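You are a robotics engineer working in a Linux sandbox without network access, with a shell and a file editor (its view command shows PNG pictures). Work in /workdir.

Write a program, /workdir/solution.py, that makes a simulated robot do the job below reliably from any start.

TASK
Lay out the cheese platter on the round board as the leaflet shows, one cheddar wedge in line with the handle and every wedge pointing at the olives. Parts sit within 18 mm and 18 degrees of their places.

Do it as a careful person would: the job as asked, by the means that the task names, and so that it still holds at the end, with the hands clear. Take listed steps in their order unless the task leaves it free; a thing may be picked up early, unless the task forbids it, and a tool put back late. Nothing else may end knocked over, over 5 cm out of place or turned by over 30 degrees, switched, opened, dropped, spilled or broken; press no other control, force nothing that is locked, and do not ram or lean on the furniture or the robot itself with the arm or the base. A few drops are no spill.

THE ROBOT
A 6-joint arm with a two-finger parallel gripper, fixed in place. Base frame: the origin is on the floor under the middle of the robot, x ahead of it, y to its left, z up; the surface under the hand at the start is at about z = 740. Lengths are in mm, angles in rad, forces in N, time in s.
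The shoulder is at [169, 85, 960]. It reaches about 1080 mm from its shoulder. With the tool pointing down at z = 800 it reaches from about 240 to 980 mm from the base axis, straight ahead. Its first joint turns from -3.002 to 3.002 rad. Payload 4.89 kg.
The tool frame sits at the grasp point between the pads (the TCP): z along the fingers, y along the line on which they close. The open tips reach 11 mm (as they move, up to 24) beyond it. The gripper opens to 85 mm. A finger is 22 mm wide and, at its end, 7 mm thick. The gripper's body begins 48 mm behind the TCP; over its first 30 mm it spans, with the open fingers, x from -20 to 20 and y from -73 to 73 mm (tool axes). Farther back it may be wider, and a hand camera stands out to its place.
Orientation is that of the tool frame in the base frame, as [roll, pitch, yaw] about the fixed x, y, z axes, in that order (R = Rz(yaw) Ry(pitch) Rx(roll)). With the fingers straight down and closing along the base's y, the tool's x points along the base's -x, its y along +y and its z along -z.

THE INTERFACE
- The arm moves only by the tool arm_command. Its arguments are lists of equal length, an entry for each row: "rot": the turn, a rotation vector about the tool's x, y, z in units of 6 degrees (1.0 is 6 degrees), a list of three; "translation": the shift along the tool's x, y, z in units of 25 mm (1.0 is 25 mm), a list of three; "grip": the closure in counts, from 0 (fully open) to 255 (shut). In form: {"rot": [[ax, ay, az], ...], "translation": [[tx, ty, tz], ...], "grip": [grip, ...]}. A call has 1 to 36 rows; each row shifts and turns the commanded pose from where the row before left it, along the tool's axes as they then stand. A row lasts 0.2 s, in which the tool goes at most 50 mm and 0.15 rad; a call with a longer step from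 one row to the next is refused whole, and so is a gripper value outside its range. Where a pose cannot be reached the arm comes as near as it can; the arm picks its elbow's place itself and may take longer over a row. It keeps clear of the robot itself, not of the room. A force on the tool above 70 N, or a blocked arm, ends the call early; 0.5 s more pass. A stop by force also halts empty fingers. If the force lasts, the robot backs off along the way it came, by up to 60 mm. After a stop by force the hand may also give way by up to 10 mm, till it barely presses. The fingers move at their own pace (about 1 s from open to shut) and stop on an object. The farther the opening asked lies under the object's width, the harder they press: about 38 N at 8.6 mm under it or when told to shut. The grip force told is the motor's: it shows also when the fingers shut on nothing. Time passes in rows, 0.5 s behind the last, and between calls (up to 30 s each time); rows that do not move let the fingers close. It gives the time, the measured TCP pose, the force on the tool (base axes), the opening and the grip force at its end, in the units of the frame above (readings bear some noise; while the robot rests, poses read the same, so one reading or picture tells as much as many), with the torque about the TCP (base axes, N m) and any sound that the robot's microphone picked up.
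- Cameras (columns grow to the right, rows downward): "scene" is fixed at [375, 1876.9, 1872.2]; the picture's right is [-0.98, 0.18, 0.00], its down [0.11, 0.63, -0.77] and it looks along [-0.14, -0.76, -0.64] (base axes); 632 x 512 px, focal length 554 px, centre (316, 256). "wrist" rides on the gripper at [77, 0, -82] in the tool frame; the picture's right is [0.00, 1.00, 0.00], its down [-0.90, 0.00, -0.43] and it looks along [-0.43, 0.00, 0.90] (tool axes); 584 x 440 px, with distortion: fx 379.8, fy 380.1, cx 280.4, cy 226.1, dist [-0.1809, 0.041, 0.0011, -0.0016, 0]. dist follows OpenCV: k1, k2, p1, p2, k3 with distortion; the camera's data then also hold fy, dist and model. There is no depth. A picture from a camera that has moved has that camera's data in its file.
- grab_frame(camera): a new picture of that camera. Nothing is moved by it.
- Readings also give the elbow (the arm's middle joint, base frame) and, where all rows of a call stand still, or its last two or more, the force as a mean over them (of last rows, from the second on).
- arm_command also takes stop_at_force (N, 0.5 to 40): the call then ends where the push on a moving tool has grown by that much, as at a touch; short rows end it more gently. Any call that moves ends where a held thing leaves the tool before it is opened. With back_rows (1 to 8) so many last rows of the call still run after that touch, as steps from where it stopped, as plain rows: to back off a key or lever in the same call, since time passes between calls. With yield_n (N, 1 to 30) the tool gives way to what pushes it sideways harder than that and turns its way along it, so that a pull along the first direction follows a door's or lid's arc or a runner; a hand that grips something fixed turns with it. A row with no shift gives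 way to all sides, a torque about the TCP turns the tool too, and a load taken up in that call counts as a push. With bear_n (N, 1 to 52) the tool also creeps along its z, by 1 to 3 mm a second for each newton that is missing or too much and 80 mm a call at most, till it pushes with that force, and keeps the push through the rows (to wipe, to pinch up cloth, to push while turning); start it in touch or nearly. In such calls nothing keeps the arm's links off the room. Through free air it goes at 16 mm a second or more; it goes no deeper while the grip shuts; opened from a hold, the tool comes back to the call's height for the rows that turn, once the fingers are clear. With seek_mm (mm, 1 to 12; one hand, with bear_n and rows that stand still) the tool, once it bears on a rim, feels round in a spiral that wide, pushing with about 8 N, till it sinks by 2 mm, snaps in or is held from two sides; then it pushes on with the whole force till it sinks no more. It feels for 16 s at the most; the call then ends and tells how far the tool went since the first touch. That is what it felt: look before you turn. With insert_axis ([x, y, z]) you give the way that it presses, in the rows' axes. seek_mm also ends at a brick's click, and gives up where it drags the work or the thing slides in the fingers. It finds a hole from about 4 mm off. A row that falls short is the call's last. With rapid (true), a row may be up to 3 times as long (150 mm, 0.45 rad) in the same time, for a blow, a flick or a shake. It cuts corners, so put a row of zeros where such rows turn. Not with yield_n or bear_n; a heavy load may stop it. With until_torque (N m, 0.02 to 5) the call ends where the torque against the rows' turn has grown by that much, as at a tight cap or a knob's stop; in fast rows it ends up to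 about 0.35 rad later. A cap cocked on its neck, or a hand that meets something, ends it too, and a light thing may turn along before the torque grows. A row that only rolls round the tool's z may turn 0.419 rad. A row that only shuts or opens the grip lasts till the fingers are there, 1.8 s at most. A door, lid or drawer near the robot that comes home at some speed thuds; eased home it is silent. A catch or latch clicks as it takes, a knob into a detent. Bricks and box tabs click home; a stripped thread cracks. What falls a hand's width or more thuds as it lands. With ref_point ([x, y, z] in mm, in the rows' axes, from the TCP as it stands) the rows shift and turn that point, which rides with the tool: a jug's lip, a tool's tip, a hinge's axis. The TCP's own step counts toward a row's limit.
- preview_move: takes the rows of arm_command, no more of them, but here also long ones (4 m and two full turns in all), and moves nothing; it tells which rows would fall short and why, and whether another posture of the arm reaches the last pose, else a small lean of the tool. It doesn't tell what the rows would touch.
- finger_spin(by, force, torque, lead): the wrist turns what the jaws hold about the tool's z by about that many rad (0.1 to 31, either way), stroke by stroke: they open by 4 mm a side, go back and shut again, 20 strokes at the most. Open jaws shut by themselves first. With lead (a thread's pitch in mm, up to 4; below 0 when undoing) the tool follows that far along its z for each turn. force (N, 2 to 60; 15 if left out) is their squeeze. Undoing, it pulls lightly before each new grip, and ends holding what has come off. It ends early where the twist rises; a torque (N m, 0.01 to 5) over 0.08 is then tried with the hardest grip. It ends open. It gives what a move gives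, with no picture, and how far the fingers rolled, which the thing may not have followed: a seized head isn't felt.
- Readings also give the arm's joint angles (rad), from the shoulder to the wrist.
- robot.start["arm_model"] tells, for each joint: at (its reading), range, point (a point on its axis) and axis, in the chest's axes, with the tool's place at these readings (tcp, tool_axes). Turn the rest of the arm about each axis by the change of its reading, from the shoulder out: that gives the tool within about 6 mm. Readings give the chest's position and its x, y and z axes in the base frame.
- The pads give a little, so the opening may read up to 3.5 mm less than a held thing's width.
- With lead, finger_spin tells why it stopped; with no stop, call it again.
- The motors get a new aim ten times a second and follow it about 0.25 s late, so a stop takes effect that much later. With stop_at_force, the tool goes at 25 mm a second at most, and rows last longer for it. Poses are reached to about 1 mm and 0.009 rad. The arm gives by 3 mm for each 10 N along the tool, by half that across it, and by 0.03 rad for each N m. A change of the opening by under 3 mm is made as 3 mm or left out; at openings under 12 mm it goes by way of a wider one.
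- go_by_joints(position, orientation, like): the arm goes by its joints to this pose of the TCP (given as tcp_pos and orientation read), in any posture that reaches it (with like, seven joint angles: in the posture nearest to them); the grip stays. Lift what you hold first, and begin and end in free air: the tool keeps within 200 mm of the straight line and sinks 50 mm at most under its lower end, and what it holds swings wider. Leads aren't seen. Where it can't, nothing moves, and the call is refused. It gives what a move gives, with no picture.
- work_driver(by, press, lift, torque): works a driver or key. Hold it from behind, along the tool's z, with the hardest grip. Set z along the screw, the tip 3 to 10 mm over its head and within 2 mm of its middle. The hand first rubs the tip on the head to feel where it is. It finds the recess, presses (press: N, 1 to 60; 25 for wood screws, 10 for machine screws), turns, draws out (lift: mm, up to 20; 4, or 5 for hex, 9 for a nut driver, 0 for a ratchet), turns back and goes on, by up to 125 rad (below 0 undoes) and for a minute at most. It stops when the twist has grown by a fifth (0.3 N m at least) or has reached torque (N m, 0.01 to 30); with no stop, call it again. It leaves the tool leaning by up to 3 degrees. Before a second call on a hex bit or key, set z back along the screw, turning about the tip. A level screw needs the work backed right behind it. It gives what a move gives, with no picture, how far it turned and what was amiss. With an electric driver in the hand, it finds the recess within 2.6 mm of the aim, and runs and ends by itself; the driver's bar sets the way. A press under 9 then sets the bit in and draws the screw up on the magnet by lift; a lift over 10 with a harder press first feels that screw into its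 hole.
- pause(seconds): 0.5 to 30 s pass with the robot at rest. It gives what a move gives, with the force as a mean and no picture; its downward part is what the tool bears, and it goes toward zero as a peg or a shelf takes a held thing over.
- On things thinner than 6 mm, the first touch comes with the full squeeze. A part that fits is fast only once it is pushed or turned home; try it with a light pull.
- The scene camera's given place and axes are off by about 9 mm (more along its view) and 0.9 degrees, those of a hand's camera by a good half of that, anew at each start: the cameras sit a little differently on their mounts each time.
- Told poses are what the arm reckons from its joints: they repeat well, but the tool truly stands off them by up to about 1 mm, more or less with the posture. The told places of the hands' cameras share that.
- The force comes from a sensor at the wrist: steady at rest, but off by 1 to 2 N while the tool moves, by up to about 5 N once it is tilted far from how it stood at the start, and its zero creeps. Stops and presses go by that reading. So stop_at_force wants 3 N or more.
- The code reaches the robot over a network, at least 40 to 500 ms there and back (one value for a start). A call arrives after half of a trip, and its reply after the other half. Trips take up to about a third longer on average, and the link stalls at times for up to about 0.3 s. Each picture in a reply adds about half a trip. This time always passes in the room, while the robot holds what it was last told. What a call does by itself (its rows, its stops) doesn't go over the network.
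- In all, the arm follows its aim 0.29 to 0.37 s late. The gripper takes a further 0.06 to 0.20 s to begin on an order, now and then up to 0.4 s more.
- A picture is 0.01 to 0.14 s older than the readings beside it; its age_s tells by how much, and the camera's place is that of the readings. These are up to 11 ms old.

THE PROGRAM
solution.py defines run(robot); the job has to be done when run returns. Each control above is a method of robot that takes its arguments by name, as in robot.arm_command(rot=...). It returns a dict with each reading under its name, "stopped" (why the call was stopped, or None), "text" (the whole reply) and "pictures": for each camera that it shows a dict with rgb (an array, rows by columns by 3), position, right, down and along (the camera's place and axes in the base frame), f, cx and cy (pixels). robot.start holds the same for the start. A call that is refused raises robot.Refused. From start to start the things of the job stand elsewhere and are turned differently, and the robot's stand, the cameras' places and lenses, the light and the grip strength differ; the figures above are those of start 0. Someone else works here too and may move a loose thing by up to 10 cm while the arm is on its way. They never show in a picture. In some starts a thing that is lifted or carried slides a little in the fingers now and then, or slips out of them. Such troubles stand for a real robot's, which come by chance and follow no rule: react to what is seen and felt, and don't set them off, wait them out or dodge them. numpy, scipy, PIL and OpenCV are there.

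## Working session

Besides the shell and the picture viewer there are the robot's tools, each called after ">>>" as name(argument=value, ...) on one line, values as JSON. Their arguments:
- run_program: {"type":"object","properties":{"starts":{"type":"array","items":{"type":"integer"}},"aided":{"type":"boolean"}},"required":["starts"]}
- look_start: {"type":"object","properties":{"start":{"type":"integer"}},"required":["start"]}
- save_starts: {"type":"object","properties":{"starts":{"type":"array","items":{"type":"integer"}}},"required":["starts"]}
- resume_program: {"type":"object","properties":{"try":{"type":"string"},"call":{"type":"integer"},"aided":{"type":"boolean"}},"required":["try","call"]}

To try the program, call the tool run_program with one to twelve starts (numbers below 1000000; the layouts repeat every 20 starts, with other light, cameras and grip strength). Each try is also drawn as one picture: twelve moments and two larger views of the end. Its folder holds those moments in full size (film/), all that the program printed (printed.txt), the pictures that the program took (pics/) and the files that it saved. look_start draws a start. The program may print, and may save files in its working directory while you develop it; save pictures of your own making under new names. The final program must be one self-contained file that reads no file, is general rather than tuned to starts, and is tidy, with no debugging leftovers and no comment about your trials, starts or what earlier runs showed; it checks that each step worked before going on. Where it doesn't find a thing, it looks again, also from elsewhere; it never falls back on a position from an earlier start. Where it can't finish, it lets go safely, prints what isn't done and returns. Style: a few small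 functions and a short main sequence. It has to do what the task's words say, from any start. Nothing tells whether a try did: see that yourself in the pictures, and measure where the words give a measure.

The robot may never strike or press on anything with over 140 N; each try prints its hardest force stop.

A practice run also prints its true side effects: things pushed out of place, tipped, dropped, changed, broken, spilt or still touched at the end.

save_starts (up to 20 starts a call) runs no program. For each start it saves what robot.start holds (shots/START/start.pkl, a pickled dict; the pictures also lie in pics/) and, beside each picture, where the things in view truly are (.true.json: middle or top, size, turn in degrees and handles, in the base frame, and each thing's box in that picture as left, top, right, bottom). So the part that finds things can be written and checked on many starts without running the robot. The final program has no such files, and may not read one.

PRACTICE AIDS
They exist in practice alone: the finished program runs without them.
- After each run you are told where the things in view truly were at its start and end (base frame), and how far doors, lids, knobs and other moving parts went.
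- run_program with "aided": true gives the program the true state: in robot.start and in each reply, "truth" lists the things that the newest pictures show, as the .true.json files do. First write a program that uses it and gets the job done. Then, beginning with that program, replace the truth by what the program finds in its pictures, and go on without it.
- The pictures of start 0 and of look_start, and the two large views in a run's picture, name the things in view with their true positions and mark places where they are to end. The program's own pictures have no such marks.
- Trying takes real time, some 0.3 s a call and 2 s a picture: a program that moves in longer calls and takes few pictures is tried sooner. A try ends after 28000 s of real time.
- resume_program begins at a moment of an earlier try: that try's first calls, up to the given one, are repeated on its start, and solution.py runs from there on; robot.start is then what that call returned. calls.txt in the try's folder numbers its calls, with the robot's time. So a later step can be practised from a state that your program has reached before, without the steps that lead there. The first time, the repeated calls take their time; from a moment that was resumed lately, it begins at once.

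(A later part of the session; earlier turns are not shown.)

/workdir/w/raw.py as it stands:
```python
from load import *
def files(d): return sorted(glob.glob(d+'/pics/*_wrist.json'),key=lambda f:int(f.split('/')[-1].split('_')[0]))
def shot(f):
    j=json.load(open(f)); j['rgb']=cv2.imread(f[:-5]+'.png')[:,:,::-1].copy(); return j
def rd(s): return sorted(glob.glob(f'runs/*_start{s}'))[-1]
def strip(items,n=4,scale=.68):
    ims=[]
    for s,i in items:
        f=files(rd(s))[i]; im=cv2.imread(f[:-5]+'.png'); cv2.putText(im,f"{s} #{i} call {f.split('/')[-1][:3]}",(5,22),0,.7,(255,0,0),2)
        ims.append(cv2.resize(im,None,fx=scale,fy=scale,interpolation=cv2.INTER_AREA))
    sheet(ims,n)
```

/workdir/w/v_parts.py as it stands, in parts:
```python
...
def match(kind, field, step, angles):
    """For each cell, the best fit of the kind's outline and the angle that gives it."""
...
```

View /workdir/w/a.png

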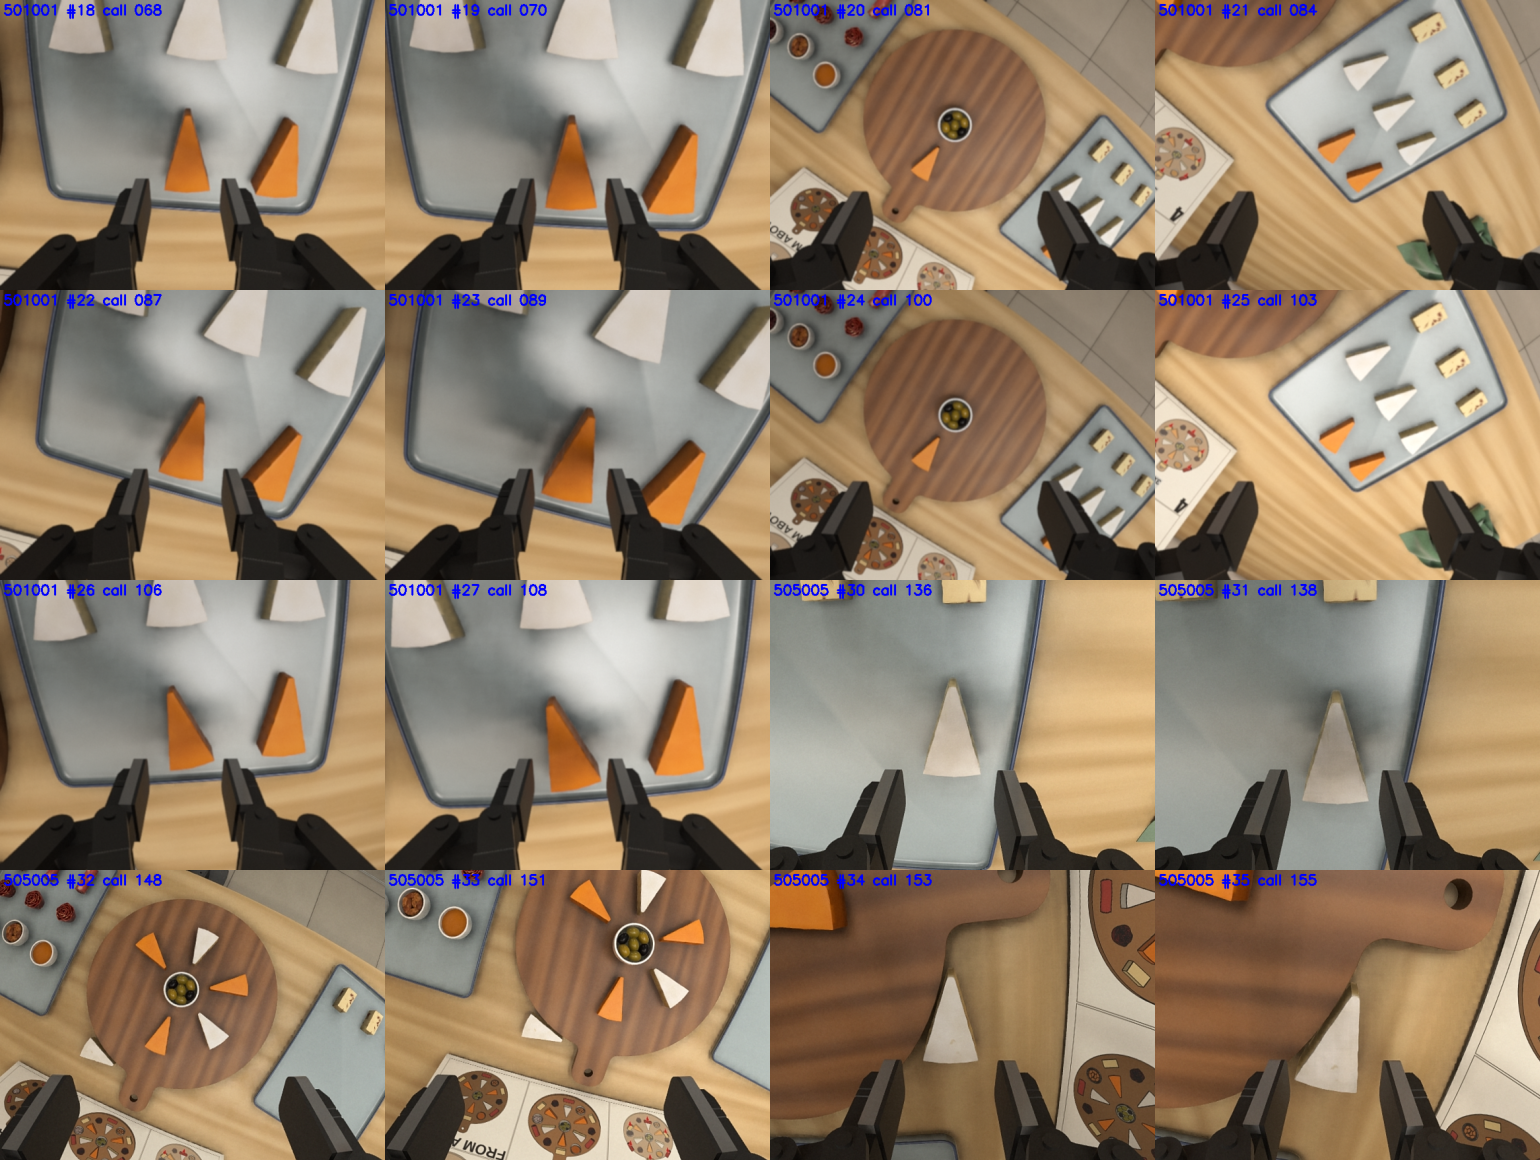

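```bash
cd /workdir && cat solution.py | head -520
```

```text
"""Lays out the cheese platter on the round board as its leaflet shows.

Lengths are in mm and angles in rad. A pose on the table is (x, y, angle).
"""
from collections import Counter, namedtuple
from dataclasses import dataclass, replace

import cv2
import numpy as np
from scipy.optimize import least_squares
from scipy.sparse.csgraph import shortest_path
from scipy.spatial.transform import Rotation

TABLE_Z, TRAY_Z, BOARD_Z = 740.0, 744.0, 756.0
BOARD_RADIUS = 165.0
HEADROOM = 22.0                     # under a carried part: enough if it sags in the fingers, little if it falls
FIRST_JOINT = np.array([60.0, 0.0])
UP = np.array([0.0, 0.0, 1.0])
QUARTER = np.pi / 2
HOLDING = 1.5                       # N; a lesser grip force means empty fingers
STRETCH = 808.0                     # the most that upper arm and forearm are asked to span

# The leaflet's steps: kind, distance from the board's middle, degrees counter-clockwise from the handle.
LEAFLET = {'olives': (0, [0]), 'cheddar': (77, [0, 120, 240]), 'brie': (77, [60, 180, 300]),
           'honey': (124, [30]), 'almonds': (124, [150]), 'cranberries': (124, [270]),
           'rose': (124, [90, 210, 330]), 'bar': (140, [0, 120, 240]), 'ham': (140, [60, 180, 300])}
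STOCK = Counter({name: len(degrees) for name, (_, degrees) in LEAFLET.items()})
NEAR_ENOUGH = 8.0                   # mm and degrees; a part farther off is laid again
TOLERANCE = 18.0                    # mm and degrees


class Stuck(Exception):
    """The job cannot go on."""


# ---------------------------------------------------------------- geometry

def wrap(angle, period=2 * np.pi):
    return (angle + period / 2) % period - period / 2


def unit(angle):
    return np.stack([np.cos(angle), np.sin(angle)], -1)


def turned(points, angle):
    return points @ np.array([unit(angle), unit(angle + QUARTER)])


def placed(points, pose):
    return turned(points, pose[2]) + pose[:2]


def at_height(points, z):
    return np.concatenate([points, np.broadcast_to(z, np.shape(points)[:-1])[..., None]], -1)


def apart(a, b):
    return np.linalg.norm(a[..., :2] - b[..., :2], axis=-1)


def bearing(point):
    return np.arctan2(*(point[:2] - FIRST_JOINT)[::-1])


def grid(centre, radius, step):
    ticks = step * np.arange(-(radius // step), radius // step + 1)
    return np.dstack(np.meshgrid(ticks, ticks)) + centre


def distances(corners):
    """How far along a line of corners each one lies."""
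    return np.append(0, np.cumsum(np.linalg.norm(np.diff(corners, axis=0), axis=1)))


def spaced(corners, count):
    """Evenly spaced points from the first corner of a line to its last."""
    way = distances(corners)
    return np.transpose([np.interp(np.linspace(0, way[-1], count), way, values) for values in corners.T])


def outline(corners, count=60):
    """Evenly spaced points and outward normals of a counter-clockwise polygon."""
    ring = np.vstack([corners, corners[:1]])
    sides = np.diff(ring, axis=0)
    lengths = np.hypot(*sides.T)
    ends = np.cumsum(lengths)
    along = (np.arange(count) + 0.5) * ends[-1] / count
    i = np.searchsorted(ends, along)
    directions = sides[i] / lengths[i, None]
    return ring[i + 1] - directions * (ends[i] - along)[:, None], turned(directions, -QUARTER)


def wedge(length, width):
    half = np.array([(length / 2 - 0.5, width / 4), (length / 2 - 2.2, width / 2), (-length / 2, 1.7)])
    return outline(np.vstack([half, half[::-1] * [1, -1]]))


def block(length, width, ahead=0.0):
    return outline(np.array([(-1, -1), (1, -1), (1, 1), (-1, 1)]) * [length / 2, width / 2] + [ahead, 0])


def disc(diameter, ahead=0.0):
    normals = unit(np.radians(np.arange(0, 360, 6)))
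    return diameter / 2 * normals + [ahead, 0], normals


# ---------------------------------------------------------------- the parts

@dataclass
class Shape:
    """A part as it rests; its x axis runs from a wedge's tip to its back, or along a bar or roll."""
    outline: tuple
    period: float                   # the turn after which it looks the same, 0 if round
    height: float
    seen_at: float                  # the height of the face that is seen from above
    grips: dict                     # cost by the hand's heading to the x axis, in degrees
    face: tuple = None              # the outline of that face, if it is not level
    slant: float = 0.0              # how steeply it then rises along x
    belly: tuple = ()               # depths under the face, with the share of its size there, that show beside it
    swings: dict = None             # by heading, the hand's leans at taking and at laying that bring it upright

    def __post_init__(self):
        spots, normals = self.face = self.face or self.outline
        self.body = np.vstack([self.on_face(share * spots, depth) for depth, share in [(0, 1), *self.belly]])
        self.mouth = self.on_face(spots - 3.2 * normals)

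    def on_face(self, spots, depth=0.0):
        """Points of the face's plane, or so deep under it, as points in space from its middle."""
        return at_height(spots, -depth) @ Rotation.from_rotvec([0, self.slant, 0]).as_matrix()


def tipped_pot(diameter, height):
    belly = [(height * depth, np.sqrt(1 - 0.6 * depth ** 2)) for depth in (0.25, 0.5, 0.75, 1)]
    swings = {heading: (-40, 8) if heading < 90 else (8, -40) for heading in ABOUT_AXIS}
    return Shape(disc(diameter, -9), 2 * np.pi, height + 20, height, ABOUT_AXIS, disc(diameter), -1.05, belly, swings)


def tipped_wedge(thickness, slant):
    """It is swung over when held from tip to back; held by its faces it can only be moved to more room."""
    return Shape(block(61, thickness, 5), 2 * np.pi, 36, 19, {90: 0, -90: 0, 0: 1.2, 180: 1.2},
                 block(61, thickness), slant, swings={90: (0, -56), -90: (0, -56)})


ABOUT_AXIS = {0: 0, 180: 0, 15: 0.3, -15: 0.3, 165: 0.3, 195: 0.3}
SMALL_POTS = ('honey', 'almonds', 'cranberries')
POTS, MEATS, PALE = ('olives', *SMALL_POTS), ('rose', 'ham'), ('brie', 'bar')
UPRIGHT = {
    'olives': Shape(disc(54.6), 0, 34, 34, {0: 0}),
    'cheddar': Shape(wedge(62, 35.6), 2 * np.pi, 20, 20, {**ABOUT_AXIS, 90: 0.8, -90: 0.8, 150: 2, 210: 2}),
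    'brie': Shape(wedge(60, 38), 2 * np.pi, 22, 22, {**ABOUT_AXIS, 90: 1, -90: 1}),
    **dict.fromkeys(SMALL_POTS, Shape(disc(46), 0, 28, 28, {0: 0})),
    'rose': Shape(disc(34), 0, 24, 18, {0: 0}),
    'bar': Shape(block(42, 22), np.pi, 19, 19, {0: 0, 90: 0.3}),
    'ham': Shape(block(52, 21), np.pi, 17, 9, {90: 0})}
TIPPED = {'olives': tipped_pot(54.6, 34), 'cheddar': tipped_wedge(20, 0.52), 'brie': tipped_wedge(22, 0.58),
          **dict.fromkeys(SMALL_POTS, tipped_pot(46, 28))}

# Bounds on each kind's traits: redness and yellowness beside the board's wood, grain, mottle, contrast, fit.
LOOKS = {
    'olives': [(-0.35, 0.1), (-0.1, 1.0), (0.05, 9), (0, 9), (0.4, 9), (0.46, 1)],
    'cheddar': [(-0.25, 0.45), (0.1, 1.3), (0, 0.06), (0, 0.25), (0.12, 9), (0.48, 1)],
    'brie': [(-0.42, -0.12), (-0.35, -0.08), (0, 0.04), (0, 0.04), (0.018, 9), (0.48, 1)],
    'honey': [(-0.3, 0.5), (-0.25, 1.9), (0, 0.05), (0, 9), (0.1, 9), (0.48, 1)],
    'almonds': [(0.03, 0.38), (0.08, 0.5), (0.05, 9), (0, 9), (0.4, 9), (0.46, 1)],
    'cranberries': [(-0.1, 0.55), (-0.45, -0.05), (0.05, 9), (0, 9), (0.4, 9), (0.46, 1)],
    'rose': [(0.25, 1.0), (-0.23, 0.15), (0.045, 9), (0, 9), (0.2, 9), (0.56, 1)],
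    'bar': [(-0.4, -0.04), (-0.14, 0.17), (0, 0.05), (0, 0.12), (0.06, 9), (0.48, 1)],
    'ham': [(0.12, 0.65), (-0.28, 0.03), (0, 0.09), (0, 0.35), (0.15, 9), (0.5, 1)]}
TIPPED_LOOKS = {
    'cheddar': [(-0.05, 0.45), (0.15, 1.3), (0, 0.06), (0, 0.25), (0, 9), (0.5, 1)],
    'brie': [(-0.35, -0.04), (-0.1, 0.3), (0, 0.04), (0, 0.12), (0.06, 9), (0.48, 1)],
    **{name: LOOKS[name][:2] + [(0, 9), (0, 9), (0.12, 9), (0.48, 1)] for name in POTS}}
BLEACHED = [(-0.15, 0), (-0.22, 0), (0, 0), (0, 0.06), (0, 0), (0, 0)]      # added where a face is overexposed


@dataclass(eq=False)
class Part:
    name: str
    pose: np.ndarray
    tipped: bool = False
    perch: float = 0.0              # how far it is propped up by something under it
    fit: float = 0.0

    @property
    def shape(self):
        return (TIPPED if self.tipped else UPRIGHT)[self.name]

    @property
    def looks(self):
        return np.array((TIPPED_LOOKS if self.tipped else LOOKS)[self.name])

    @property
    def edge(self):
        return placed(self.shape.outline[0], self.pose)

    def overlaps(self, other):
        area, _ = cv2.intersectConvexConvex(*(cv2.convexHull(np.float32(part.edge)) for part in (self, other)))
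        return area > 120

    def error(self, other):
        """The greater of the distance (mm) and the turn (degrees) to the other, if that is alike."""
        if (self.name, self.tipped) != (other.name, other.tipped):
            return np.inf
        turn = wrap(self.pose[2] - other.pose[2], self.shape.period) if self.shape.period else 0
        return max(apart(self.pose, other.pose), np.degrees(abs(turn)))


# ---------------------------------------------------------------- seeing the board

class Picture:
    """A wrist picture as log lightness, redness and yellowness. mount corrects the camera's told place."""

    def __init__(self, shot, mount):
        self.shot, self.mount = shot, mount
        self.place = np.array(shot['position'], float)
        self.axes = np.array([shot['right'], shot['down'], shot['along']], float)
        self.centre = (self.place + self.axes[2] * (BOARD_Z - self.place[2]) / self.axes[2, 2])[:2]
        blur = max(0.7, 250 / (self.place[2] - BOARD_Z))
        r, g, b = cv2.split(np.log(cv2.GaussianBlur(shot['rgb'].astype(np.float32), (0, 0), blur) + 6))
        self.colour = cv2.merge([(r + g + b) / 3, r - g, g - b])

    def project(self, points):
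        local = (points - self.place) @ self.axes.T - self.mount[:3]
        local = local @ Rotation.from_rotvec(self.mount[3:]).as_matrix()
        x, y = np.moveaxis(local[..., :2] / np.maximum(local[..., 2:], 1), -1, 0).clip(-1.3, 1.3)
        k1, k2, p1, p2, k3 = self.shot['dist']
        rr = x * x + y * y
        gain = 1 + rr * (k1 + rr * (k2 + rr * k3))
        u = self.shot['f'] * (x * gain + 2 * p1 * x * y + p2 * (rr + 2 * x * x)) + self.shot['cx']
        v = self.shot['fy'] * (y * gain + 2 * p2 * x * y + p1 * (rr + 2 * y * y)) + self.shot['cy']
        return np.stack([u, v], -1)

    def sample(self, points):
        """Colours at a table of points in space; NaN outside the picture."""
        pixels = self.project(points).astype(np.float32)
        return cv2.remap(self.colour, pixels, None, cv2.INTER_LINEAR, borderValue=(np.nan,) * 3)

    def board_tint(self, points):
        return self.sample(points) @ np.float32([0, 1, -0.3])

    def covers(self, point):
        return bool(np.all(abs(self.project(at_height(point, BOARD_Z)) - (292, 220)) < (310, 240)))

    def sees(self, points):
        """Which points lie clear of the borders and of the open fingers."""
        u, v = np.moveaxis(self.project(points), -1, 0)
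        return (abs(u - 292) < 275) & (v > 15) & (v < np.where(abs(u - 275) < 120, 420, 275))

    def shows(self, part):
        return bool(self.sees(at_height(part.edge, BOARD_Z + 12)).all())


class Overlay:
    """Pictures from several sides as one from far above, in which each point is as dark as it is in any of them.

    A pale top that is lost in a tray's glare stands out here against its own shaded sides.
    """

    def __init__(self, pictures, centre):
        self.pictures, self.centre, self.place = pictures, centre, np.append(centre, 1e5)

    def sample(self, points):
        colours = np.array([np.where(p.sees(points)[..., None], p.sample(points), np.nan) for p in self.pictures])
        darkest = np.nan_to_num(colours[..., :1], nan=np.inf).argmin(0)
        return np.take_along_axis(colours, darkest[None], 0)[0]

    def covers(self, point):
        return any(picture.covers(point) for picture in self.pictures)

    def shows(self, part):
        return any(picture.shows(part) for picture in self.pictures)


# Points (x, y) and normals of the board's edge, with the handle along x.
RIM = np.hstack([BOARD_RADIUS * unit(np.radians(np.arange(15, 346, 3))), unit(np.radians(np.arange(15, 346, 3)))])
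HANDLE = np.array([(x, 26.0 * side, 0, side) for x in range(174, 204, 3) for side in (-1, 1)]
                  + [(222, y, 1, 0) for y in range(-6, 7, 3)])


def board_in_plane(picture, z, step=3.0):
    """The board's rough pose if it lies at that height, and how much of its rim and of its handle shows."""
    cells = grid(picture.centre, 600, step)
    tint = cv2.GaussianBlur(picture.board_tint(at_height(cells, z)), (5, 5), 1.2)
    fall = -np.nan_to_num(np.dstack(np.gradient(tint)[::-1]))
    fall /= np.hypot(np.linalg.norm(fall, axis=2, keepdims=True), 0.01)
    ring = grid(0, BOARD_RADIUS + 2 * step, step)
    radius = np.maximum(np.linalg.norm(ring, axis=2, keepdims=True), 1)
    weight = np.maximum(1 - abs(radius - BOARD_RADIUS) / step, 0)
    rim = sum(cv2.filter2D(fall[..., i], -1, (ring / radius * weight / weight.sum())[..., i]) for i in (0, 1))
    centre = cells.reshape(-1, 2)[rim.argmax()]

    def handle(angle):
        spots = (turned(HANDLE[:, :2], angle) + centre - cells[0, 0]) / step
        column, row = np.rint(spots).astype(int).clip(0, len(cells) - 1).T
        return (fall[row, column] * turned(HANDLE[:, 2:], angle)).sum(1).mean()

    angle = max(np.radians(np.arange(-180, 180)), key=handle)
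    return np.append(centre, angle), rim.max(), handle(angle)


def spot_board(picture):
    """The best of several heights, as the camera may sit nearer or farther than told."""
    return max((board_in_plane(picture, BOARD_Z + off) for off in (-16, -4, 8, 20)), key=lambda found: found[1])


def board_edge(picture, pose):
    """Points and normals of the board's outline: its foot where the side faces the camera, else its top."""
    edge = np.vstack([RIM, HANDLE])
    points, normals = placed(edge[:, :2], pose), turned(edge[:, 2:], pose[2])
    facing = ((picture.place[:2] - points) * normals).sum(1) > 0
    return at_height(points, np.where(facing, TABLE_Z, BOARD_Z)), at_height(normals, 0.0)


def trace_board(picture, pose, reach):
    """Indices and pixels of the outline's points that show as a step from board to table."""
    points, normals = board_edge(picture, pose)
    offsets = np.arange(-reach - 2, reach + 2.1, 0.25)
    tint = picture.board_tint(points[:, None] + offsets[:, None] * normals[:, None])
    fall = np.nan_to_num(cv2.blur(tint[:, :-12] - tint[:, 12:], (5, 1)))
    best = fall.argmax(1)
    seen = np.flatnonzero((fall.max(1) > 0.06) & (best > 0) & (best < fall.shape[1] - 1))
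    return seen, picture.project(points[seen] + offsets[best[seen] + 6, None] * normals[seen])


def fit_board(pictures, guess, reaches):
    """Fits the board's pose, and the camera's mount if the guess has one appended. Also gives the share that fits."""
    scale = np.array([30, 30, 0.1, 12, 12, 12, 0.015, 0.015, 0.015])[:len(guess)]

    def misfit(change):
        x, errors = guess + scale * change, []
        for picture, (seen, pixels) in zip(pictures, traces):
            picture.mount = x[3:] if len(x) > 3 else picture.mount
            points, normals = (a[seen] for a in board_edge(picture, x))
            model = picture.project(points)
            along = picture.project(points + np.cross(UP, normals)) - model
            errors.append(((pixels - model) * turned(along, QUARTER)).sum(1) / np.linalg.norm(along, axis=1))
        return np.concatenate(errors + [change])

    change = np.zeros(len(guess))
    for reach in reaches:
        traces = [trace_board(picture, guess + scale * change, reach) for picture in pictures]
        change = least_squares(misfit, change, loss='cauchy', f_scale=reach / 5).x
    share = np.sum(abs(misfit(change)[:-len(guess)]) < 1.5) / len(pictures) / (len(RIM) + len(HANDLE))
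    return guess + scale * change, share


@dataclass
class Board:
    pose: np.ndarray
    found_at: np.ndarray
    wood: np.ndarray

    def under_leaflet(self, point):
        """Whether a point lies where the leaflet stands, beyond the handle; its drawings are no parts."""
        ahead, aside = turned(point[:2] - self.found_at[:2], -self.found_at[2])
        return ahead > 215 and abs(aside) < 260

    def floor(self, points):
        return np.where(apart(points, self.pose) < BOARD_RADIUS, BOARD_Z, TRAY_Z)

    def foot(self, part):
        return self.floor(part.pose) + part.perch

    def places(self, name):
        """That kind as it is to lie: wedges point at the middle, bars and rolls lie along the rim."""
        radius, degrees = LEAFLET[name]
        across = QUARTER if UPRIGHT[name].period == np.pi else 0
        return [Part(name, np.append(self.pose[:2] + radius * unit(angle), angle + across))
                for angle in self.pose[2] + np.radians(degrees)]


# ---------------------------------------------------------------- seeing the parts

def edge_field(colour, step, faint):
    """Edges as doubled-angle vectors of length up to 1, whatever their sign; short under a faint change per mm."""
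    dy, dx = np.nan_to_num(np.gradient(colour, step, axis=(0, 1)))
    field = cv2.merge([(dx * dx - dy * dy).sum(2), 2 * (dx * dy).sum(2)])
    power = cv2.dilate((dx * dx + dy * dy).sum(2), np.ones((3, 3))) + faint ** 2
    return cv2.GaussianBlur(field / power[..., None], (0, 0), 0.6 / step)


def contours(part, angle, eye):
    """Points and normals of the edges that a part so turned shows to the eye, in the level plane through its face."""
    def silhouette(points):
        level, rise = turned(points[:, :2], angle), points[:, 2:]
        return outline(cv2.convexHull(np.float32(level + (level - eye[:2]) * rise / (eye[2] - rise)))[:, 0])

    bodies = [part.shape.body, part.shape.mouth] if part.name in POTS else [part.shape.body]
    return np.hstack([silhouette(body) for body in bodies])


def outline_fit(field, step, points, normals):
    """For each cell, how well the edges follow those contours set there."""
    half = int(np.hypot(*points.T).max() / step) + 2
    columns, rows = np.maximum(1 - abs(np.arange(-half, half + 1) - points.T[..., None] / step), 0)
    doubled = unit(2 * np.arctan2(normals[:, 1], normals[:, 0])) / len(points)
    return sum(cv2.filter2D(field[..., i], -1, rows.T * doubled[:, i] @ columns) for i in (0, 1))


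def scan(picture, board, guess, radius, step, turns):
    """Parts like the guess whose outline fits the picture's edges within that radius and those turns, best first."""
    cells = grid(guess.pose[:2], radius + 36, step)
    colour = picture.sample(at_height(cells, board.floor(cells) + guess.perch + guess.shape.seen_at))
    if guess.name in MEATS:         # petals and marbling make edges all over, but the redness is even
        colour = cv2.GaussianBlur(colour @ np.float32([0, 1, -1]), (0, 0), 1.5 / step)[..., None]
    like_wood = guess.tipped or guess.name in ('cheddar', 'bar')        # so its soft grain must not count as edges
    field = edge_field(colour, step, 0.02 if like_wood else 0.008)
    eye = picture.place - at_height(guess.pose[:2], board.foot(guess) + guess.shape.seen_at)
    angles = guess.pose[2] + np.radians(turns if guess.shape.period else [0])
    fits = np.array([outline_fit(field, step, *contours(guess, angle, eye)) for angle in angles])
    fit = fits.max(0) * (apart(cells, guess.pose) <= radius)
    peaks = (fit == cv2.dilate(fit, np.ones((11, 11)))) & (fit > 0.28)
    poses = np.dstack([cells, angles[fits.argmax(0)]])[peaks]
    return sorted((replace(guess, pose=pose, fit=f) for pose, f in zip(poses, fit[peaks])), key=lambda part: -part.fit)


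def traits(picture, board, part):
    """Redness, yellowness, grain and mottle of the face, its contrast all round and its fit; and if it is bleached."""
    shape = part.shape
    points, normals = shape.face

    def colours(spots, height):
        spots = shape.on_face(spots)
        return picture.sample(at_height(placed(spots[..., :2], part.pose), board.foot(part) + height + spots[..., 2]))

    inside = colours(np.linspace(0.1, 0.7, 7)[:, None, None] * points, shape.seen_at)
    colour = np.median(inside, (0, 1))
    grain = np.median(abs(np.diff(inside[:6, :, 0], 2, axis=0)))
    mottle = np.percentile(np.linalg.norm((inside - colour)[..., 1:], axis=2), 80)
    if part.name in POTS:
        light = colours(points - np.array([0.5, 1.5, 2.5, 4, 5.5])[:, None, None] * normals, shape.seen_at)[..., 0]
        contrast = light[:3].max(0) - light[3:].min(0)
    else:
        facing = turned(normals, part.pose[2]) @ (picture.place[:2] - part.pose[:2]) > 0.01 * picture.place[2]
        outside = colours((points + 3.5 * normals)[None], np.where(facing, 0, shape.height))[0]
        contrast = np.linalg.norm((outside - colour) * [0.2, 1, 1], axis=1)
    bleached = np.mean(inside @ [1, 2 / 3, 1 / 3] > np.log(256)) > 0.2          # the red channel is at its limit
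    return np.array([*(colour[1:] - board.wood), grain, mottle, np.percentile(contrast, 15), part.fit]), bleached


def looks_right(picture, board, part, rigour=1.0):
    """Whether the traits lie within that kind's bounds; under 1, any contrast and that share of the fit will do."""
    bounds = part.looks
    if rigour < 1:
        bounds[-2:, 0] = -np.inf, rigour * bounds[-1, 0]
    if part.fit < bounds[-1, 0]:
        return False
    found, bleached = traits(picture, board, part)
    low, high = (bounds + BLEACHED if bleached and not part.tipped else bounds).T
    return bool(np.all((low <= found) & (found <= high)))


def stands_out(picture, board, part):
    """Whether the outline is beyond doubt, whatever the light does to the colours."""
    contrast, fit = part.looks[-2:, 0]
    return part.fit > fit + 0.05 and traits(picture, board, part)[0][-2] > contrast


def measure(picture, board, part):
    """The part measured finely close to where it is thought to be, or None if it isn't there."""
    for best in scan(picture, board, part, 8, 0.75, np.arange(-9, 10, 1.5))[:1]:
        if apart(best.pose, part.pose) < 7:
            return best if looks_right(picture, board, best, 0.85) or stands_out(picture, board, best) else None
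    return None


def find_parts(picture, board, radius, names, tipped=False, rigour=1.0):
    """The parts of those kinds that show within the radius of the picture's middle."""
    # A slanting face looks different from place to place, so tipped parts are sought tile by tile.
    tiles, reach = (grid(picture.centre, radius, 70).reshape(-1, 2), 50) if tipped else ([picture.centre], radius)
    found = []
    for guess in [Part(name, np.append(tile, 0), tipped) for name in names for tile in tiles if picture.covers(tile)]:
        for rough in scan(picture, board, guess, reach, 2.0, np.arange(0, np.degrees(guess.shape.period), 7.5)):
            if picture.shows(rough) and looks_right(picture, board, rough, 0.7):
                found.append(measure(picture, board, rough))
    return [part for part in found if part and looks_right(picture, board, part, rigour)]


# ---------------------------------------------------------------- the arm

class Hand(namedtuple('Hand', 'point heading lean')):
    """A tool pose: the camera looks toward heading, and the fingers lean that way from straight down."""

    @property
    def axes(self):
        return Rotation.from_euler('ZY', [self.heading, -self.lean]).as_matrix() @ np.diag([-1.0, 1.0, -1.0])

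    @property
    def wrist(self):
        return self.point - 242 * self.axes[:, 2]

    def moved(self, shift):
        return self._replace(point=self.point + shift)

    def raised(self, by):
        return self.moved(by * UP)

    def posture(self):
        """The direction of the arm's plane, and the distance from the shoulder to the first wrist joint."""
        wrist = self.wrist - np.append(FIRST_JOINT, 960)
        plane = np.arctan2(wrist[1], wrist[0]) - np.arcsin(134 / max(np.hypot(*wrist[:2]), 135))
        link = np.cross(self.axes[:, 2], np.append(unit(plane + QUARTER), 0))
        joint = wrist - 100 * link / np.linalg.norm(link)
        return plane, np.hypot(joint[:2] @ unit(plane), joint[2])

    def reachable(self):
        plane, stretch = self.posture()
        return stretch < STRETCH and abs(wrap(self.heading - plane)) < 2.9 and apart(self.point, FIRST_JOINT) > 220

    def drawn_in(self):
        """This pose, moved toward the base as far as the arm is too short for it."""
        plane, stretch = self.posture()
        return self.moved(min(STRETCH - stretch, 0) * np.append(unit(plane), 0))


class Arm:
    def __init__(self, robot):
        self.robot, self.counts = robot, 0
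        self.read(robot.start)
```

```bash
cd /workdir && cat solution.py | tail -n +521
```

```text
    def read(self, reply):
        self.width, self.squeeze = reply['gripper_width'], reply['grip_force']
        self.axes = Rotation.from_euler('xyz', reply['orientation']).as_matrix()
        heading = np.arctan2(self.axes[1, 1], self.axes[0, 1]) - QUARTER
        lean = np.arctan2(self.axes[:2, 2] @ unit(heading), -self.axes[2, 2])
        self.hand = Hand(np.array(reply['tcp_pos'], float), heading, lean)

    def send(self, turns, shifts, **options):
        """Runs rows of turns (rad) and shifts (mm); False if they were stopped."""
        for i in range(0, len(turns), 36):
            rows = slice(i, i + 36)
            reply = self.robot.arm_command(rot=(np.degrees(turns[rows]) / 6).tolist(),
                                           translation=(shifts[rows] / 25).tolist(),
                                           grip=[self.counts] * len(turns[rows]), **options)
            self.read(reply)
            if reply['stopped']:
                return False
        return True

    def go(self, goal, step=40, via=(), **options):
        """Moves in straight lines, turning the way that keeps the last joint off its limit; whether it got there."""
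        start = self.hand
        before, after = start.posture()[0], goal.posture()[0]
        turn = after + wrap(goal.heading - after) - before - wrap(start.heading - before)
        tilt, corners = goal.lean - start.lean, np.array([start.point, *via, goal.point])
        count = int(np.hypot(distances(corners)[-1] / step, np.hypot(turn, tilt) / 0.13)) + 2
        path = [Hand(point, start.heading + turn * t, start.lean + tilt * t).drawn_in()
                for point, t in zip(spaced(corners, count), np.linspace(0, 1, count))][1:]
        frames = np.array([self.axes] + [hand.axes for hand in path])
        turns = Rotation.from_matrix(frames[:-1].transpose(0, 2, 1) @ frames[1:]).as_rotvec()
        shifts = np.einsum('ni,nij->nj', np.diff([hand.point for hand in [start] + path], axis=0), frames[:-1])
        return self.send(turns, shifts, **options) and np.linalg.norm(self.hand.point - goal.point) < 12

    def lower(self, goal):
        """Goes down gently till there or in touch; gives the height left."""
        self.go(goal, step=4, stop_at_force=4)
        return self.hand.point[2] - goal.point[2]

    def ask_opening(self, width):
        self.counts = int(np.clip(round((85 - width) * 3), 0, 255))

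    def grip(self, width):
        self.ask_opening(width)
        for _ in range(3):
            if self.send(np.zeros((4, 3)), np.zeros((4, 3))):
                return

    def rise_to(self, z):
        self.go(self.hand.raised(max(z - self.hand.point[2], 0)), step=20)

    def set_down(self):
        """Lowers what the fingers still hold till it touches."""
        if self.squeeze > HOLDING:
            self.lower(self.hand.raised(TABLE_Z + 15 - self.hand.point[2]))

    def let_go(self, width):
        """Opens a little beyond that width and lifts the fingers clear."""
        self.grip(width + 11)
        self.rise_to(BOARD_Z + 85)

    def view(self, point, distance, heading):
        """Aims the camera at a point of the table, from as straight above as the arm reaches."""
        self.ask_opening(85)
        for tilt in np.radians(np.arange(0, 51, 10)):
            hand = Hand(None, heading, tilt - np.radians(25.5))
            camera = np.append(point[:2] - distance * np.sin(tilt) * unit(heading), BOARD_Z + distance * np.cos(tilt))
            hand = hand._replace(point=camera - hand.axes @ [77, 0, -82])
            if hand.reachable():
                return self.go(hand)
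        return False


# ---------------------------------------------------------------- planning a move

Move = namedtuple('Move', 'cost part goal width pick place blocker')
CRAMPED, TAKEN = 1.5, 10.0          # costs: a finger would land on a neighbour; something lies on the goal
LEANS = [0, 8, -8, -14, -20, -25, -30, -35, -40]


def span(shape, offset):
    """The middle and the width of what lies between the pads when the hand heads that way over a part."""
    along, across = turned(outline(shape.outline[0], 600)[0], -offset).T
    low, high = np.percentile(across[abs(along) <= 11], [0, 100])
    return (low + high) / 2, high - low


def grasp(part, floor, offset, lean, middle, width):
    """The hand that holds the part, a pot by its rim, with the finger tips just clear of the floor."""
    tip = 24 - 13.3 * ((width - 12) / 73) ** 2
    height = tip * np.cos(lean) + 11 * abs(np.sin(lean)) + 3.5
    waist, heading = part.shape.seen_at if part.name in POTS else 11, part.pose[2] + offset
    point = part.pose[:2] + turned(np.array([(waist - height) * np.tan(lean), middle]), heading)
    return Hand(np.append(point, floor + height), heading, lean)


def squeezed(name, width):
    """The opening to ask for: firm, but short of what would dent the soft kinds."""
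    return {'brie': 0.97 * width - 3.9, 'ham': width - 3.8}.get(name, width - 6.5)


def crowding(hand, width, edges):
    """For each outline, a cost that grows as the open fingers come near it."""
    along, across = abs(turned(edges - hand.point[:2], -hand.heading)).T
    gaps = np.array([along - 11 - 15 * abs(hand.lean), abs(across - width / 2 - 9) - 9])
    clearance = (np.linalg.norm(gaps.clip(0), axis=0) + gaps.max(0).clip(max=0)).min(0).clip(max=15)
    return 0.3 * (2 - clearance).clip(0) + 0.02 * (15 - clearance)


def effort(hand, width, edges, board, misses):
    """The cost of a grasp: endless out of reach, and high among other things or where the same one has failed."""
    if not (hand.reachable() and hand.raised(65).reachable()) or board.under_leaflet(hand.wrist):
        return np.inf
    twist = abs(wrap(hand.heading - hand.posture()[0]))
    failures = sum(apart(miss.point, hand.point) < 8 and abs(wrap(miss.heading - hand.heading, np.pi)) < 0.15
                   for miss in misses)
    return crowding(hand, width, edges).sum() + 0.08 * twist + 0.7 * failures


def plan(part, goal, others, board, misses):
    """The cheapest way to take the part to the goal, or None; with the neighbour that is in its way, if any."""
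    edges = np.array([other.edge for other in others]).reshape(-1, 60, 2)
    taken = TAKEN * (apart(edges[:, :, None], goal.edge).min((1, 2)) < 3)
    rim = placed(disc(2 * BOARD_RADIUS)[0], board.pose)

    def best(thing, lean, period):
        floor = board.foot(thing)
        around = edges if floor >= BOARD_Z else np.vstack([edges, rim[None]])
        hands = [grasp(thing, floor, np.radians(heading) + spin, np.radians(lean), middle, width)
                 for spin in np.arange(0, 6.28, period or np.radians(15))]
        return min(((effort(hand, width, around, board, misses), hand) for hand in hands), key=lambda pair: pair[0])

    shape, moves = part.shape, []
    for heading, cost in shape.grips.items():
        middle, width = span(shape, np.radians(heading))
        for first, last in [shape.swings[heading]] if heading in (shape.swings or ()) else zip(LEANS, LEANS):
            taking, pick = best(part, first, shape.period)
            laying, place = best(goal, last, 0 if part.tipped else shape.period)
            if taking + laying < np.inf:
                trouble = taken + crowding(pick, width, edges) + crowding(place, width, edges)
                blocker = others[trouble.argmax()] if trouble.max(initial=0) > CRAMPED else None
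                moves.append(Move(cost + taking + laying + taken.sum() + 2 * abs(pick.lean),
                                  part, goal, width, pick, place, blocker))
                break
    return min(moves, key=lambda move: move.cost, default=None)


def skyline(part, others, board, cell=3.0, size=500):
    """A function that gives the least height at which the part's foot, and the fingers, pass over points."""
    def index(points):
        return np.rint((points - board.pose[:2]) / cell + size / 2).astype(np.int32).clip(0, size - 1)

    def widened(by):
        across = 2 * round((apart(part.edge, part.pose).max() + by) / cell) + 1
        return cv2.dilate(tops, cv2.getStructuringElement(cv2.MORPH_ELLIPSE, (across, across)))

    unseen = 30 if STOCK - Counter(thing.name for thing in [part, *others]) else 0      # it may lie anywhere
    tops = np.full((size, size), BOARD_Z + unseen, np.float32)
    for other in others:
        top = max(board.foot(other) + other.shape.height, BOARD_Z + unseen)
        cv2.fillConvexPoly(tops, index(other.edge), float(top))
    least = np.maximum(widened(2) + HEADROOM, widened(12) + 3).T
    return lambda points: least[tuple(np.moveaxis(index(points), -1, 0))]


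def route(move, others, board):
    """A low way for the held part's foot: round the other things where it can, else over them."""
    height = skyline(move.part, others, board)
    ring = unit(np.radians(np.arange(-90, 270, 15)))
    far_side = np.minimum(205 * ring[:13], [185, 205])          # on the near side the table ends
    stops = np.vstack([move.part.pose[:2], move.goal.pose[:2], placed(np.vstack([140 * ring, far_side]), board.pose)])
    lines = np.linspace(stops[:, None], stops, 80)
    risk = 0.3 * (height(lines) - BOARD_Z - HEADROOM) + 2 * (abs(apart(lines, board.pose) - BOARD_RADIUS) < 18)
    costs = apart(stops[:, None], stops) * (1 + risk.mean(0)) + 5
    previous, order = shortest_path(costs, indices=0, return_predecessors=True)[1], [1]
    while order[0] != 0:
        order.insert(0, previous[order[0]])
    points = spaced(stops[order], 150)
    way = distances(points)
    return at_height(points, (height(points) - (abs(way[:, None] - way) - 15).clip(0)).max(1))


# ---------------------------------------------------------------- the job

class Platter:
    """What is known of the board and the parts, and the steps that change it."""

    def __init__(self, robot):
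        self.robot, self.arm = robot, Arm(robot)
        self.mount, self.board = np.zeros(6), None
        self.parts, self.tray_spots = [], []
        self.misses = []            # grasps that came to nothing
        self.mirages = []           # parts that were not there when looked at closely
        self.searched_out = STOCK   # the count of parts that a whole search has left as it was

    @property
    def stock(self):
        return Counter(part.name for part in self.parts)

    def snap(self):
        return Picture(self.robot.grab_frame(camera='wrist')['pictures']['wrist'], self.mount)

    def view_board(self, centre, turn=0.0):
        heading = bearing(centre) + turn
        self.arm.view(centre[:2] + 45 * unit(heading), 440, heading)
        return self.snap()

    def view_sides(self, point):
        """An overlay of close views of a point from four sides."""
        heading = self.arm.hand.heading
        aims = placed(np.array([(85, 0), (30, 100), (-85, 0), (30, -100)]), np.append(point[:2], heading))
        pictures = [self.snap() for aim in aims if self.arm.view(aim, 265, heading)]
        return Overlay(pictures or [self.snap()], point[:2])

    def find_board(self):
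        """Sweeps the table for the board; gives its rough pose and a picture of it from above."""
        for distance, direction in [(d, a) for d in (450, 330) for a in (-0.25, 0.45, -0.95, 1.15)]:
            self.arm.go(Hand(np.append(FIRST_JOINT + distance * unit(direction), 1200), direction, 0.0))
            pose, rim, _ = spot_board(self.snap())
            for turn in (0, -1.2, 1.2) if rim > 0.4 else ():
                picture = self.view_board(pose, turn)
                pose, rim, handle = spot_board(picture)
                if rim > 0.55 and handle > 0.65:
                    return pose, picture
        raise Stuck('the board was not found')

    def calibrate(self):
        """Fits the board's pose and the camera's mount together, from views all round, high and low."""
        for _ in range(3):
            pose, picture = self.find_board()
            wood = np.nanmedian(picture.sample(at_height(grid(pose[:2], 110, 3), BOARD_Z)), (0, 1))[1:]
            pictures = [picture, self.view_board(pose, -1.6), self.view_board(pose, 1.6)]
            for ahead, aside, turn in ((100, 0, 2.0), (40, 130, 0.0), (100, 0, 0.0), (40, -130, 0.0), (100, 0, -2.2)):
                heading = bearing(pose) + turn
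                spot = pose[:2] + turned(np.array([ahead, aside]), heading)
                self.arm.go(Hand(np.append(spot, BOARD_Z + 100), heading, 0.0))
                pictures.append(self.snap())
            x, share = fit_board(pictures, np.append(pose, self.mount), (16, 16, 8, 5, 3))
            if share > 0.35:
                self.mount, self.board = x[3:], Board(x[:3], x[:3], wood)
                return
        raise Stuck('the board could not be measured')

    def take_stock(self, picture, radius):
        """Brings the list of parts up to date with a picture; whether all that should show were still there."""
        in_view = [old for old in self.parts if picture.shows(old) and apart(old.pose, picture.centre) < radius]
        fresh = [measure(picture, self.board, old) for old in in_view]
        self.parts = [old for old in self.parts if old not in in_view] + list(filter(None, fresh))
        lost = [name for name in STOCK - self.stock if name in TIPPED and self.tray_spots]
        self.note(find_parts(picture, self.board, radius, LEAFLET)
                  + find_parts(picture, self.board, radius, lost, tipped=True))
        places = [goal for name in STOCK - self.stock for goal in self.open_places(name) if picture.shows(goal)]
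        self.note(filter(None, (measure(picture, self.board, goal) for goal in places)))    # laid, then overlooked
        return None not in fresh

    def is_new(self, part):
        """Whether a found part is neither known already, nor a drawing, nor what has often turned out a mirage."""
        refuted = sum(part.error(mirage) < 2 * NEAR_ENOUGH for mirage in self.mirages) > 2
        return not (refuted or self.board.under_leaflet(part.pose) or any(map(part.overlaps, self.parts)))

    def note(self, found):
        for part in sorted(found, key=lambda part: (part.name not in POTS, -part.fit)):
            if self.is_new(part):
                self.parts.append(part)

    def check_board(self):
        """Measures the board and all that lies on it anew, from a second side if something seems gone."""
        for turn in (0.0, -1.2):
            picture = self.view_board(self.board.pose, turn)
            pose, share = fit_board([picture], self.board.pose, (6, 3))
            if share < 0.6:
                pose, picture = self.find_board()
                pose, _ = fit_board([picture], pose, (6, 3))
            self.board.pose = pose
            if self.take_stock(picture, 240):
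                return

    def survey(self, point, turn):
        heading = bearing(point) + turn
        if not self.board.under_leaflet(point) and self.arm.view(point[:2] + 18 * unit(heading), 390, heading):
            self.take_stock(self.snap(), 260)

    def seek_in_glare(self, point):
        """Looks from the sides for pale parts that are missing, and then more closely at each hint of one."""
        names = [name for name in STOCK - self.stock if name in PALE]
        hints = find_parts(self.view_sides(point), self.board, 150, names, rigour=0.8) if names else []
        for hint in sorted(hints, key=lambda hint: -hint.fit):
            if hint.name in STOCK - self.stock and self.is_new(hint):
                self.note(find_parts(self.view_sides(hint.pose), self.board, 20, [hint.name]))

    def lookouts(self):
        """Points to survey, with turns of the hand: the trays on both sides of the board first."""
        trays = [(0, 330), (0, -330)]
        spots = trays + [(0, 0), (120, 380), (120, -380), (-170, 330), (-170, -330), (-220, 0), (0, 480), (0, -480)]
        return [(placed(np.array(spot), self.board.found_at), turn)
                for spot, turn in zip(trays + spots + trays, [0, 0] + [-1.3] * len(spots) + [1.3, 1.3])]

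    def survey_trays(self):
        for lookout in self.lookouts()[:2]:
            self.survey(*lookout)
        self.tray_spots = [part.pose for part in self.parts]
        self.search(self.board.pose)

    def search(self, near):
        """Looks round, first near that point, till every part is accounted for."""
        elsewhere = sorted(self.lookouts(), key=lambda lookout: apart(lookout[0], near))
        for lookout in [(near, turn) for turn in (0, -1.3, 1.3)] + elsewhere:
            if self.stock in (STOCK, self.searched_out):
                return
            self.survey(*lookout)
        for point in [tray for tray, _ in self.lookouts()[:2]] + [near]:
            self.seek_in_glare(point)
        self.searched_out = self.stock

    def open_places(self, name, tolerance=NEAR_ENOUGH):
        return [goal for goal in self.board.places(name) if all(goal.error(p) >= tolerance for p in self.parts)]

    def loose(self, name):
        return [part for part in self.parts
                if part.name == name and all(part.error(goal) >= NEAR_ENOUGH for goal in self.board.places(name))]

    def parking(self, part):
        """Free spots on the trays in easy reach, to put a part out of the way or to set it upright."""
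        edges = np.vstack([other.edge for other in self.parts if other is not part])
        return [Part(part.name, spot) for spot in self.tray_spots
                if apart(edges, spot).min() > 45 and apart(spot, FIRST_JOINT) < 860]

    def best_move(self, part, goals):
        others = [other for other in self.parts if other is not part]
        moves = filter(None, (plan(part, goal, others, self.board, self.misses) for goal in goals))
        return min(moves, key=lambda move: move.cost + apart(part.pose, move.goal.pose) / 1000, default=None)

    def unblocked(self, move):
        """That move, or first one that takes the thing in its way to its own place or back to a tray."""
        if move and move.blocker:
            stray = move.blocker in self.loose(move.blocker.name) and not move.blocker.tipped
            goals = self.open_places(move.blocker.name) if stray else []
            clearing = self.best_move(move.blocker, goals + self.parking(move.blocker))
            if clearing and clearing.cost < move.cost:
                return self.unblocked(clearing)
        return move if move and move.cost < TAKEN else None

    def next_move(self, name):
        """A move toward laying that kind, for the loose part nearest the board's middle; looks round if need be."""
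        for lookout in [None] + self.lookouts():
            if lookout:
                self.survey(*lookout)
            goals = self.open_places(name)
            if not goals:
                break
            for part in sorted(self.loose(name), key=lambda part: apart(part.pose, self.board.pose)):
                move = self.unblocked(self.best_move(part, self.parking(part) if part.tipped else goals))
                if move:
                    return move
        return None

    def sight(self, part, perches):
        """The part measured from where the hand is, or from the sides if it doesn't show well from there."""
        picture = self.snap()
        guesses = [part] + [replace(part, perch=perch) for perch in perches]
        seen = next(filter(None, (measure(picture, self.board, guess) for guess in guesses)), None)
        if part.tipped or seen and (part.name not in PALE or stands_out(picture, self.board, seen)):
            return seen
        return measure(self.view_sides(part.pose), self.board, part) or seen

    def approach(self, move):
        """Comes down over the part, measuring it till two looks agree; gives the move made exact, or None."""
        self.arm.ask_opening(move.width + 12)
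        for height, turn_left in ((65, 0), (38, 0.2), (38, 0.2), (38, np.inf)):
            self.arm.go(move.pick.raised(height))
            old, part = move.part, self.sight(move.part, (10, 20) if height == 65 else ())
            self.parts.remove(old)
            if part is None:
                self.mirages.append(old)
                return None
            self.parts.append(part)
            move = self.best_move(part, [move.goal])
            if move is None or move.cost >= TAKEN:
                return None
            self.arm.ask_opening(move.width + 12)
            if part.error(old) < 3.5 and abs(wrap(move.pick.heading - self.arm.hand.heading)) < turn_left:
                return move
        return None

    def pick(self, move):
        """Lowers the open fingers round the part and closes them; whether they hold it."""
        self.arm.go(move.pick.raised(38))
        by_its_tip = move.part.tipped and move.width > 60        # that lies on the floor, so feel for the floor
        self.arm.lower(move.pick.raised(-18 if by_its_tip else 0))
        if self.arm.hand.point[2] - move.pick.point[2] > (0 if by_its_tip else move.part.shape.height - 12):
            return False
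        if by_its_tip:
            self.arm.go(self.arm.hand.raised(4))
        opening, yielding = squeezed(move.part.name, move.width), move.part.name == 'ham'
        self.arm.grip(opening)
        if self.arm.squeeze < 2 * HOLDING and not yielding:
            self.arm.grip(opening - 3.2)
        return self.arm.width < move.width + 3 and (self.arm.squeeze > HOLDING or yielding)

    def carry(self, move):
        """Takes the held part to its goal and sets it down; False if it didn't get there."""
        start = self.arm.hand
        end = move.place.raised(max(start.point[2] - move.pick.point[2], 0))
        via = route(move, self.parts, self.board) + (end.point[2] - self.board.foot(move.goal)) * UP
        arrived = (self.arm.go(start.raised(via[0, 2] - start.point[2]), step=12)
                   and self.arm.go(end.raised(via[-1, 2] - end.point[2]), step=25, via=via[3:-3]))
        if arrived:
            self.arm.lower(end)
        else:
            self.arm.set_down()
        return arrived

    def lay(self, rough):
        """Makes one move, and leaves the hand open and clear whatever comes of it."""
        move = self.approach(rough)
        if move is None:
            self.misses.append(rough.pick)
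            return
        self.parts.remove(move.part)        # if it stays behind, it has to be seen anew
        if not (self.pick(move) and self.carry(move)):
            self.misses.append(move.pick)
        elif not move.part.tipped:
            self.parts.append(move.goal)
        self.arm.let_go(move.width)

    def lay_kind(self, name):
        for _ in range(STOCK[name] + 3):
            move = self.next_move(name)
            if move is None:
                return
            self.lay(move)
            last_at = self.arm.hand.point
            self.check_board()
            self.search(last_at)

    def lay_all(self):
        """Lays the kinds in the leaflet's order, and goes back to any that has come out of place."""
        rounds = Counter()
        while due := [name for name in LEAFLET if self.open_places(name) and rounds[name] < 3]:
            rounds[due[0]] += 1
            self.lay_kind(due[0])

    def undone(self):
        return [name for name in LEAFLET for _ in self.open_places(name, TOLERANCE)]


def run(robot):
    platter = Platter(robot)
    try:
        platter.arm.rise_to(1150)
        platter.calibrate()
        platter.survey_trays()
        platter.lay_all()
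    except (Stuck, robot.Refused) as trouble:
        platter.arm.set_down()
        platter.arm.let_go(platter.arm.width)
        print('Stopped early:', trouble)
    undone = platter.undone() if platter.board else list(LEAFLET)
    print('Not in place: ' + ', '.join(undone) if undone else 'The platter is laid out.')
```

```bash
cd /workdir && export OMP_NUM_THREADS=1 OPENBLAS_NUM_THREADS=1 && cat > /tmp/s.py <<'EOF'
import sys; sys.path.insert(0,'/workdir/w')
from raw import *
strip([(518018,i) for i in (30,32,35,36,37,38)]+[(510010,i) for i in (15,17,21,24)]+[(500000,i) for i in (33,34,35,36)]+[(515015,i) for i in (60,61,62,63)]+[(517017,24),(517017,30)],n=5,scale=.55)
EOF
python /tmp/s.py
python - <<'EOF'
import glob,re
# a normal pick-and-lay has 8 arm calls between the last close look and the look at the board; list the others
for d in sorted(glob.glob('/workdir/runs/05[89]_*')):
    L=[l.split() for l in open(d+'/calls.txt') if re.match(r'\d+ ',l)]
    runs=[];cur=[]
    for i,l in enumerate(L):
        if l[3].startswith('grab'):
            if len(cur)>3: runs.append(cur)
            cur=[]
        else: cur.append((int(l[0]),round(float(l[1])-float(L[i-1][1]),1) if i else 0))
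    short=[r for r in runs if len(r)<9 or min(t for _,t in r[1:])<0.8]
    print(d.split('start')[1],'picks',len(runs),[(r[0][0],[t for _,t in r]) for r in short])
EOF
```

```text
502002 picks 19 []
503003 picks 19 []
504004 picks 19 []
506006 picks 19 []
508008 picks 19 []
509009 picks 19 []
511011 picks 19 []
512012 picks 19 []
514014 picks 19 []
519019 picks 19 []
500000 picks 19 []
501001 picks 21 [(56, [1.1, 2.8, 1.9, 1.4, 0.6, 2.0, 1.1, 3.1]), (71, [1.1, 2.8, 1.9, 1.4, 0.7, 1.9, 1.2, 2.9])]
505005 picks 20 [(112, [1.1, 2.8, 1.9, 1.4, 5.6, 1.7, 1.2, 3.3])]
507007 picks 19 []
510010 picks 19 []
513013 picks 19 []
515015 picks 19 []
516016 picks 19 []
517017 picks 19 []
518018 picks 19 []
```

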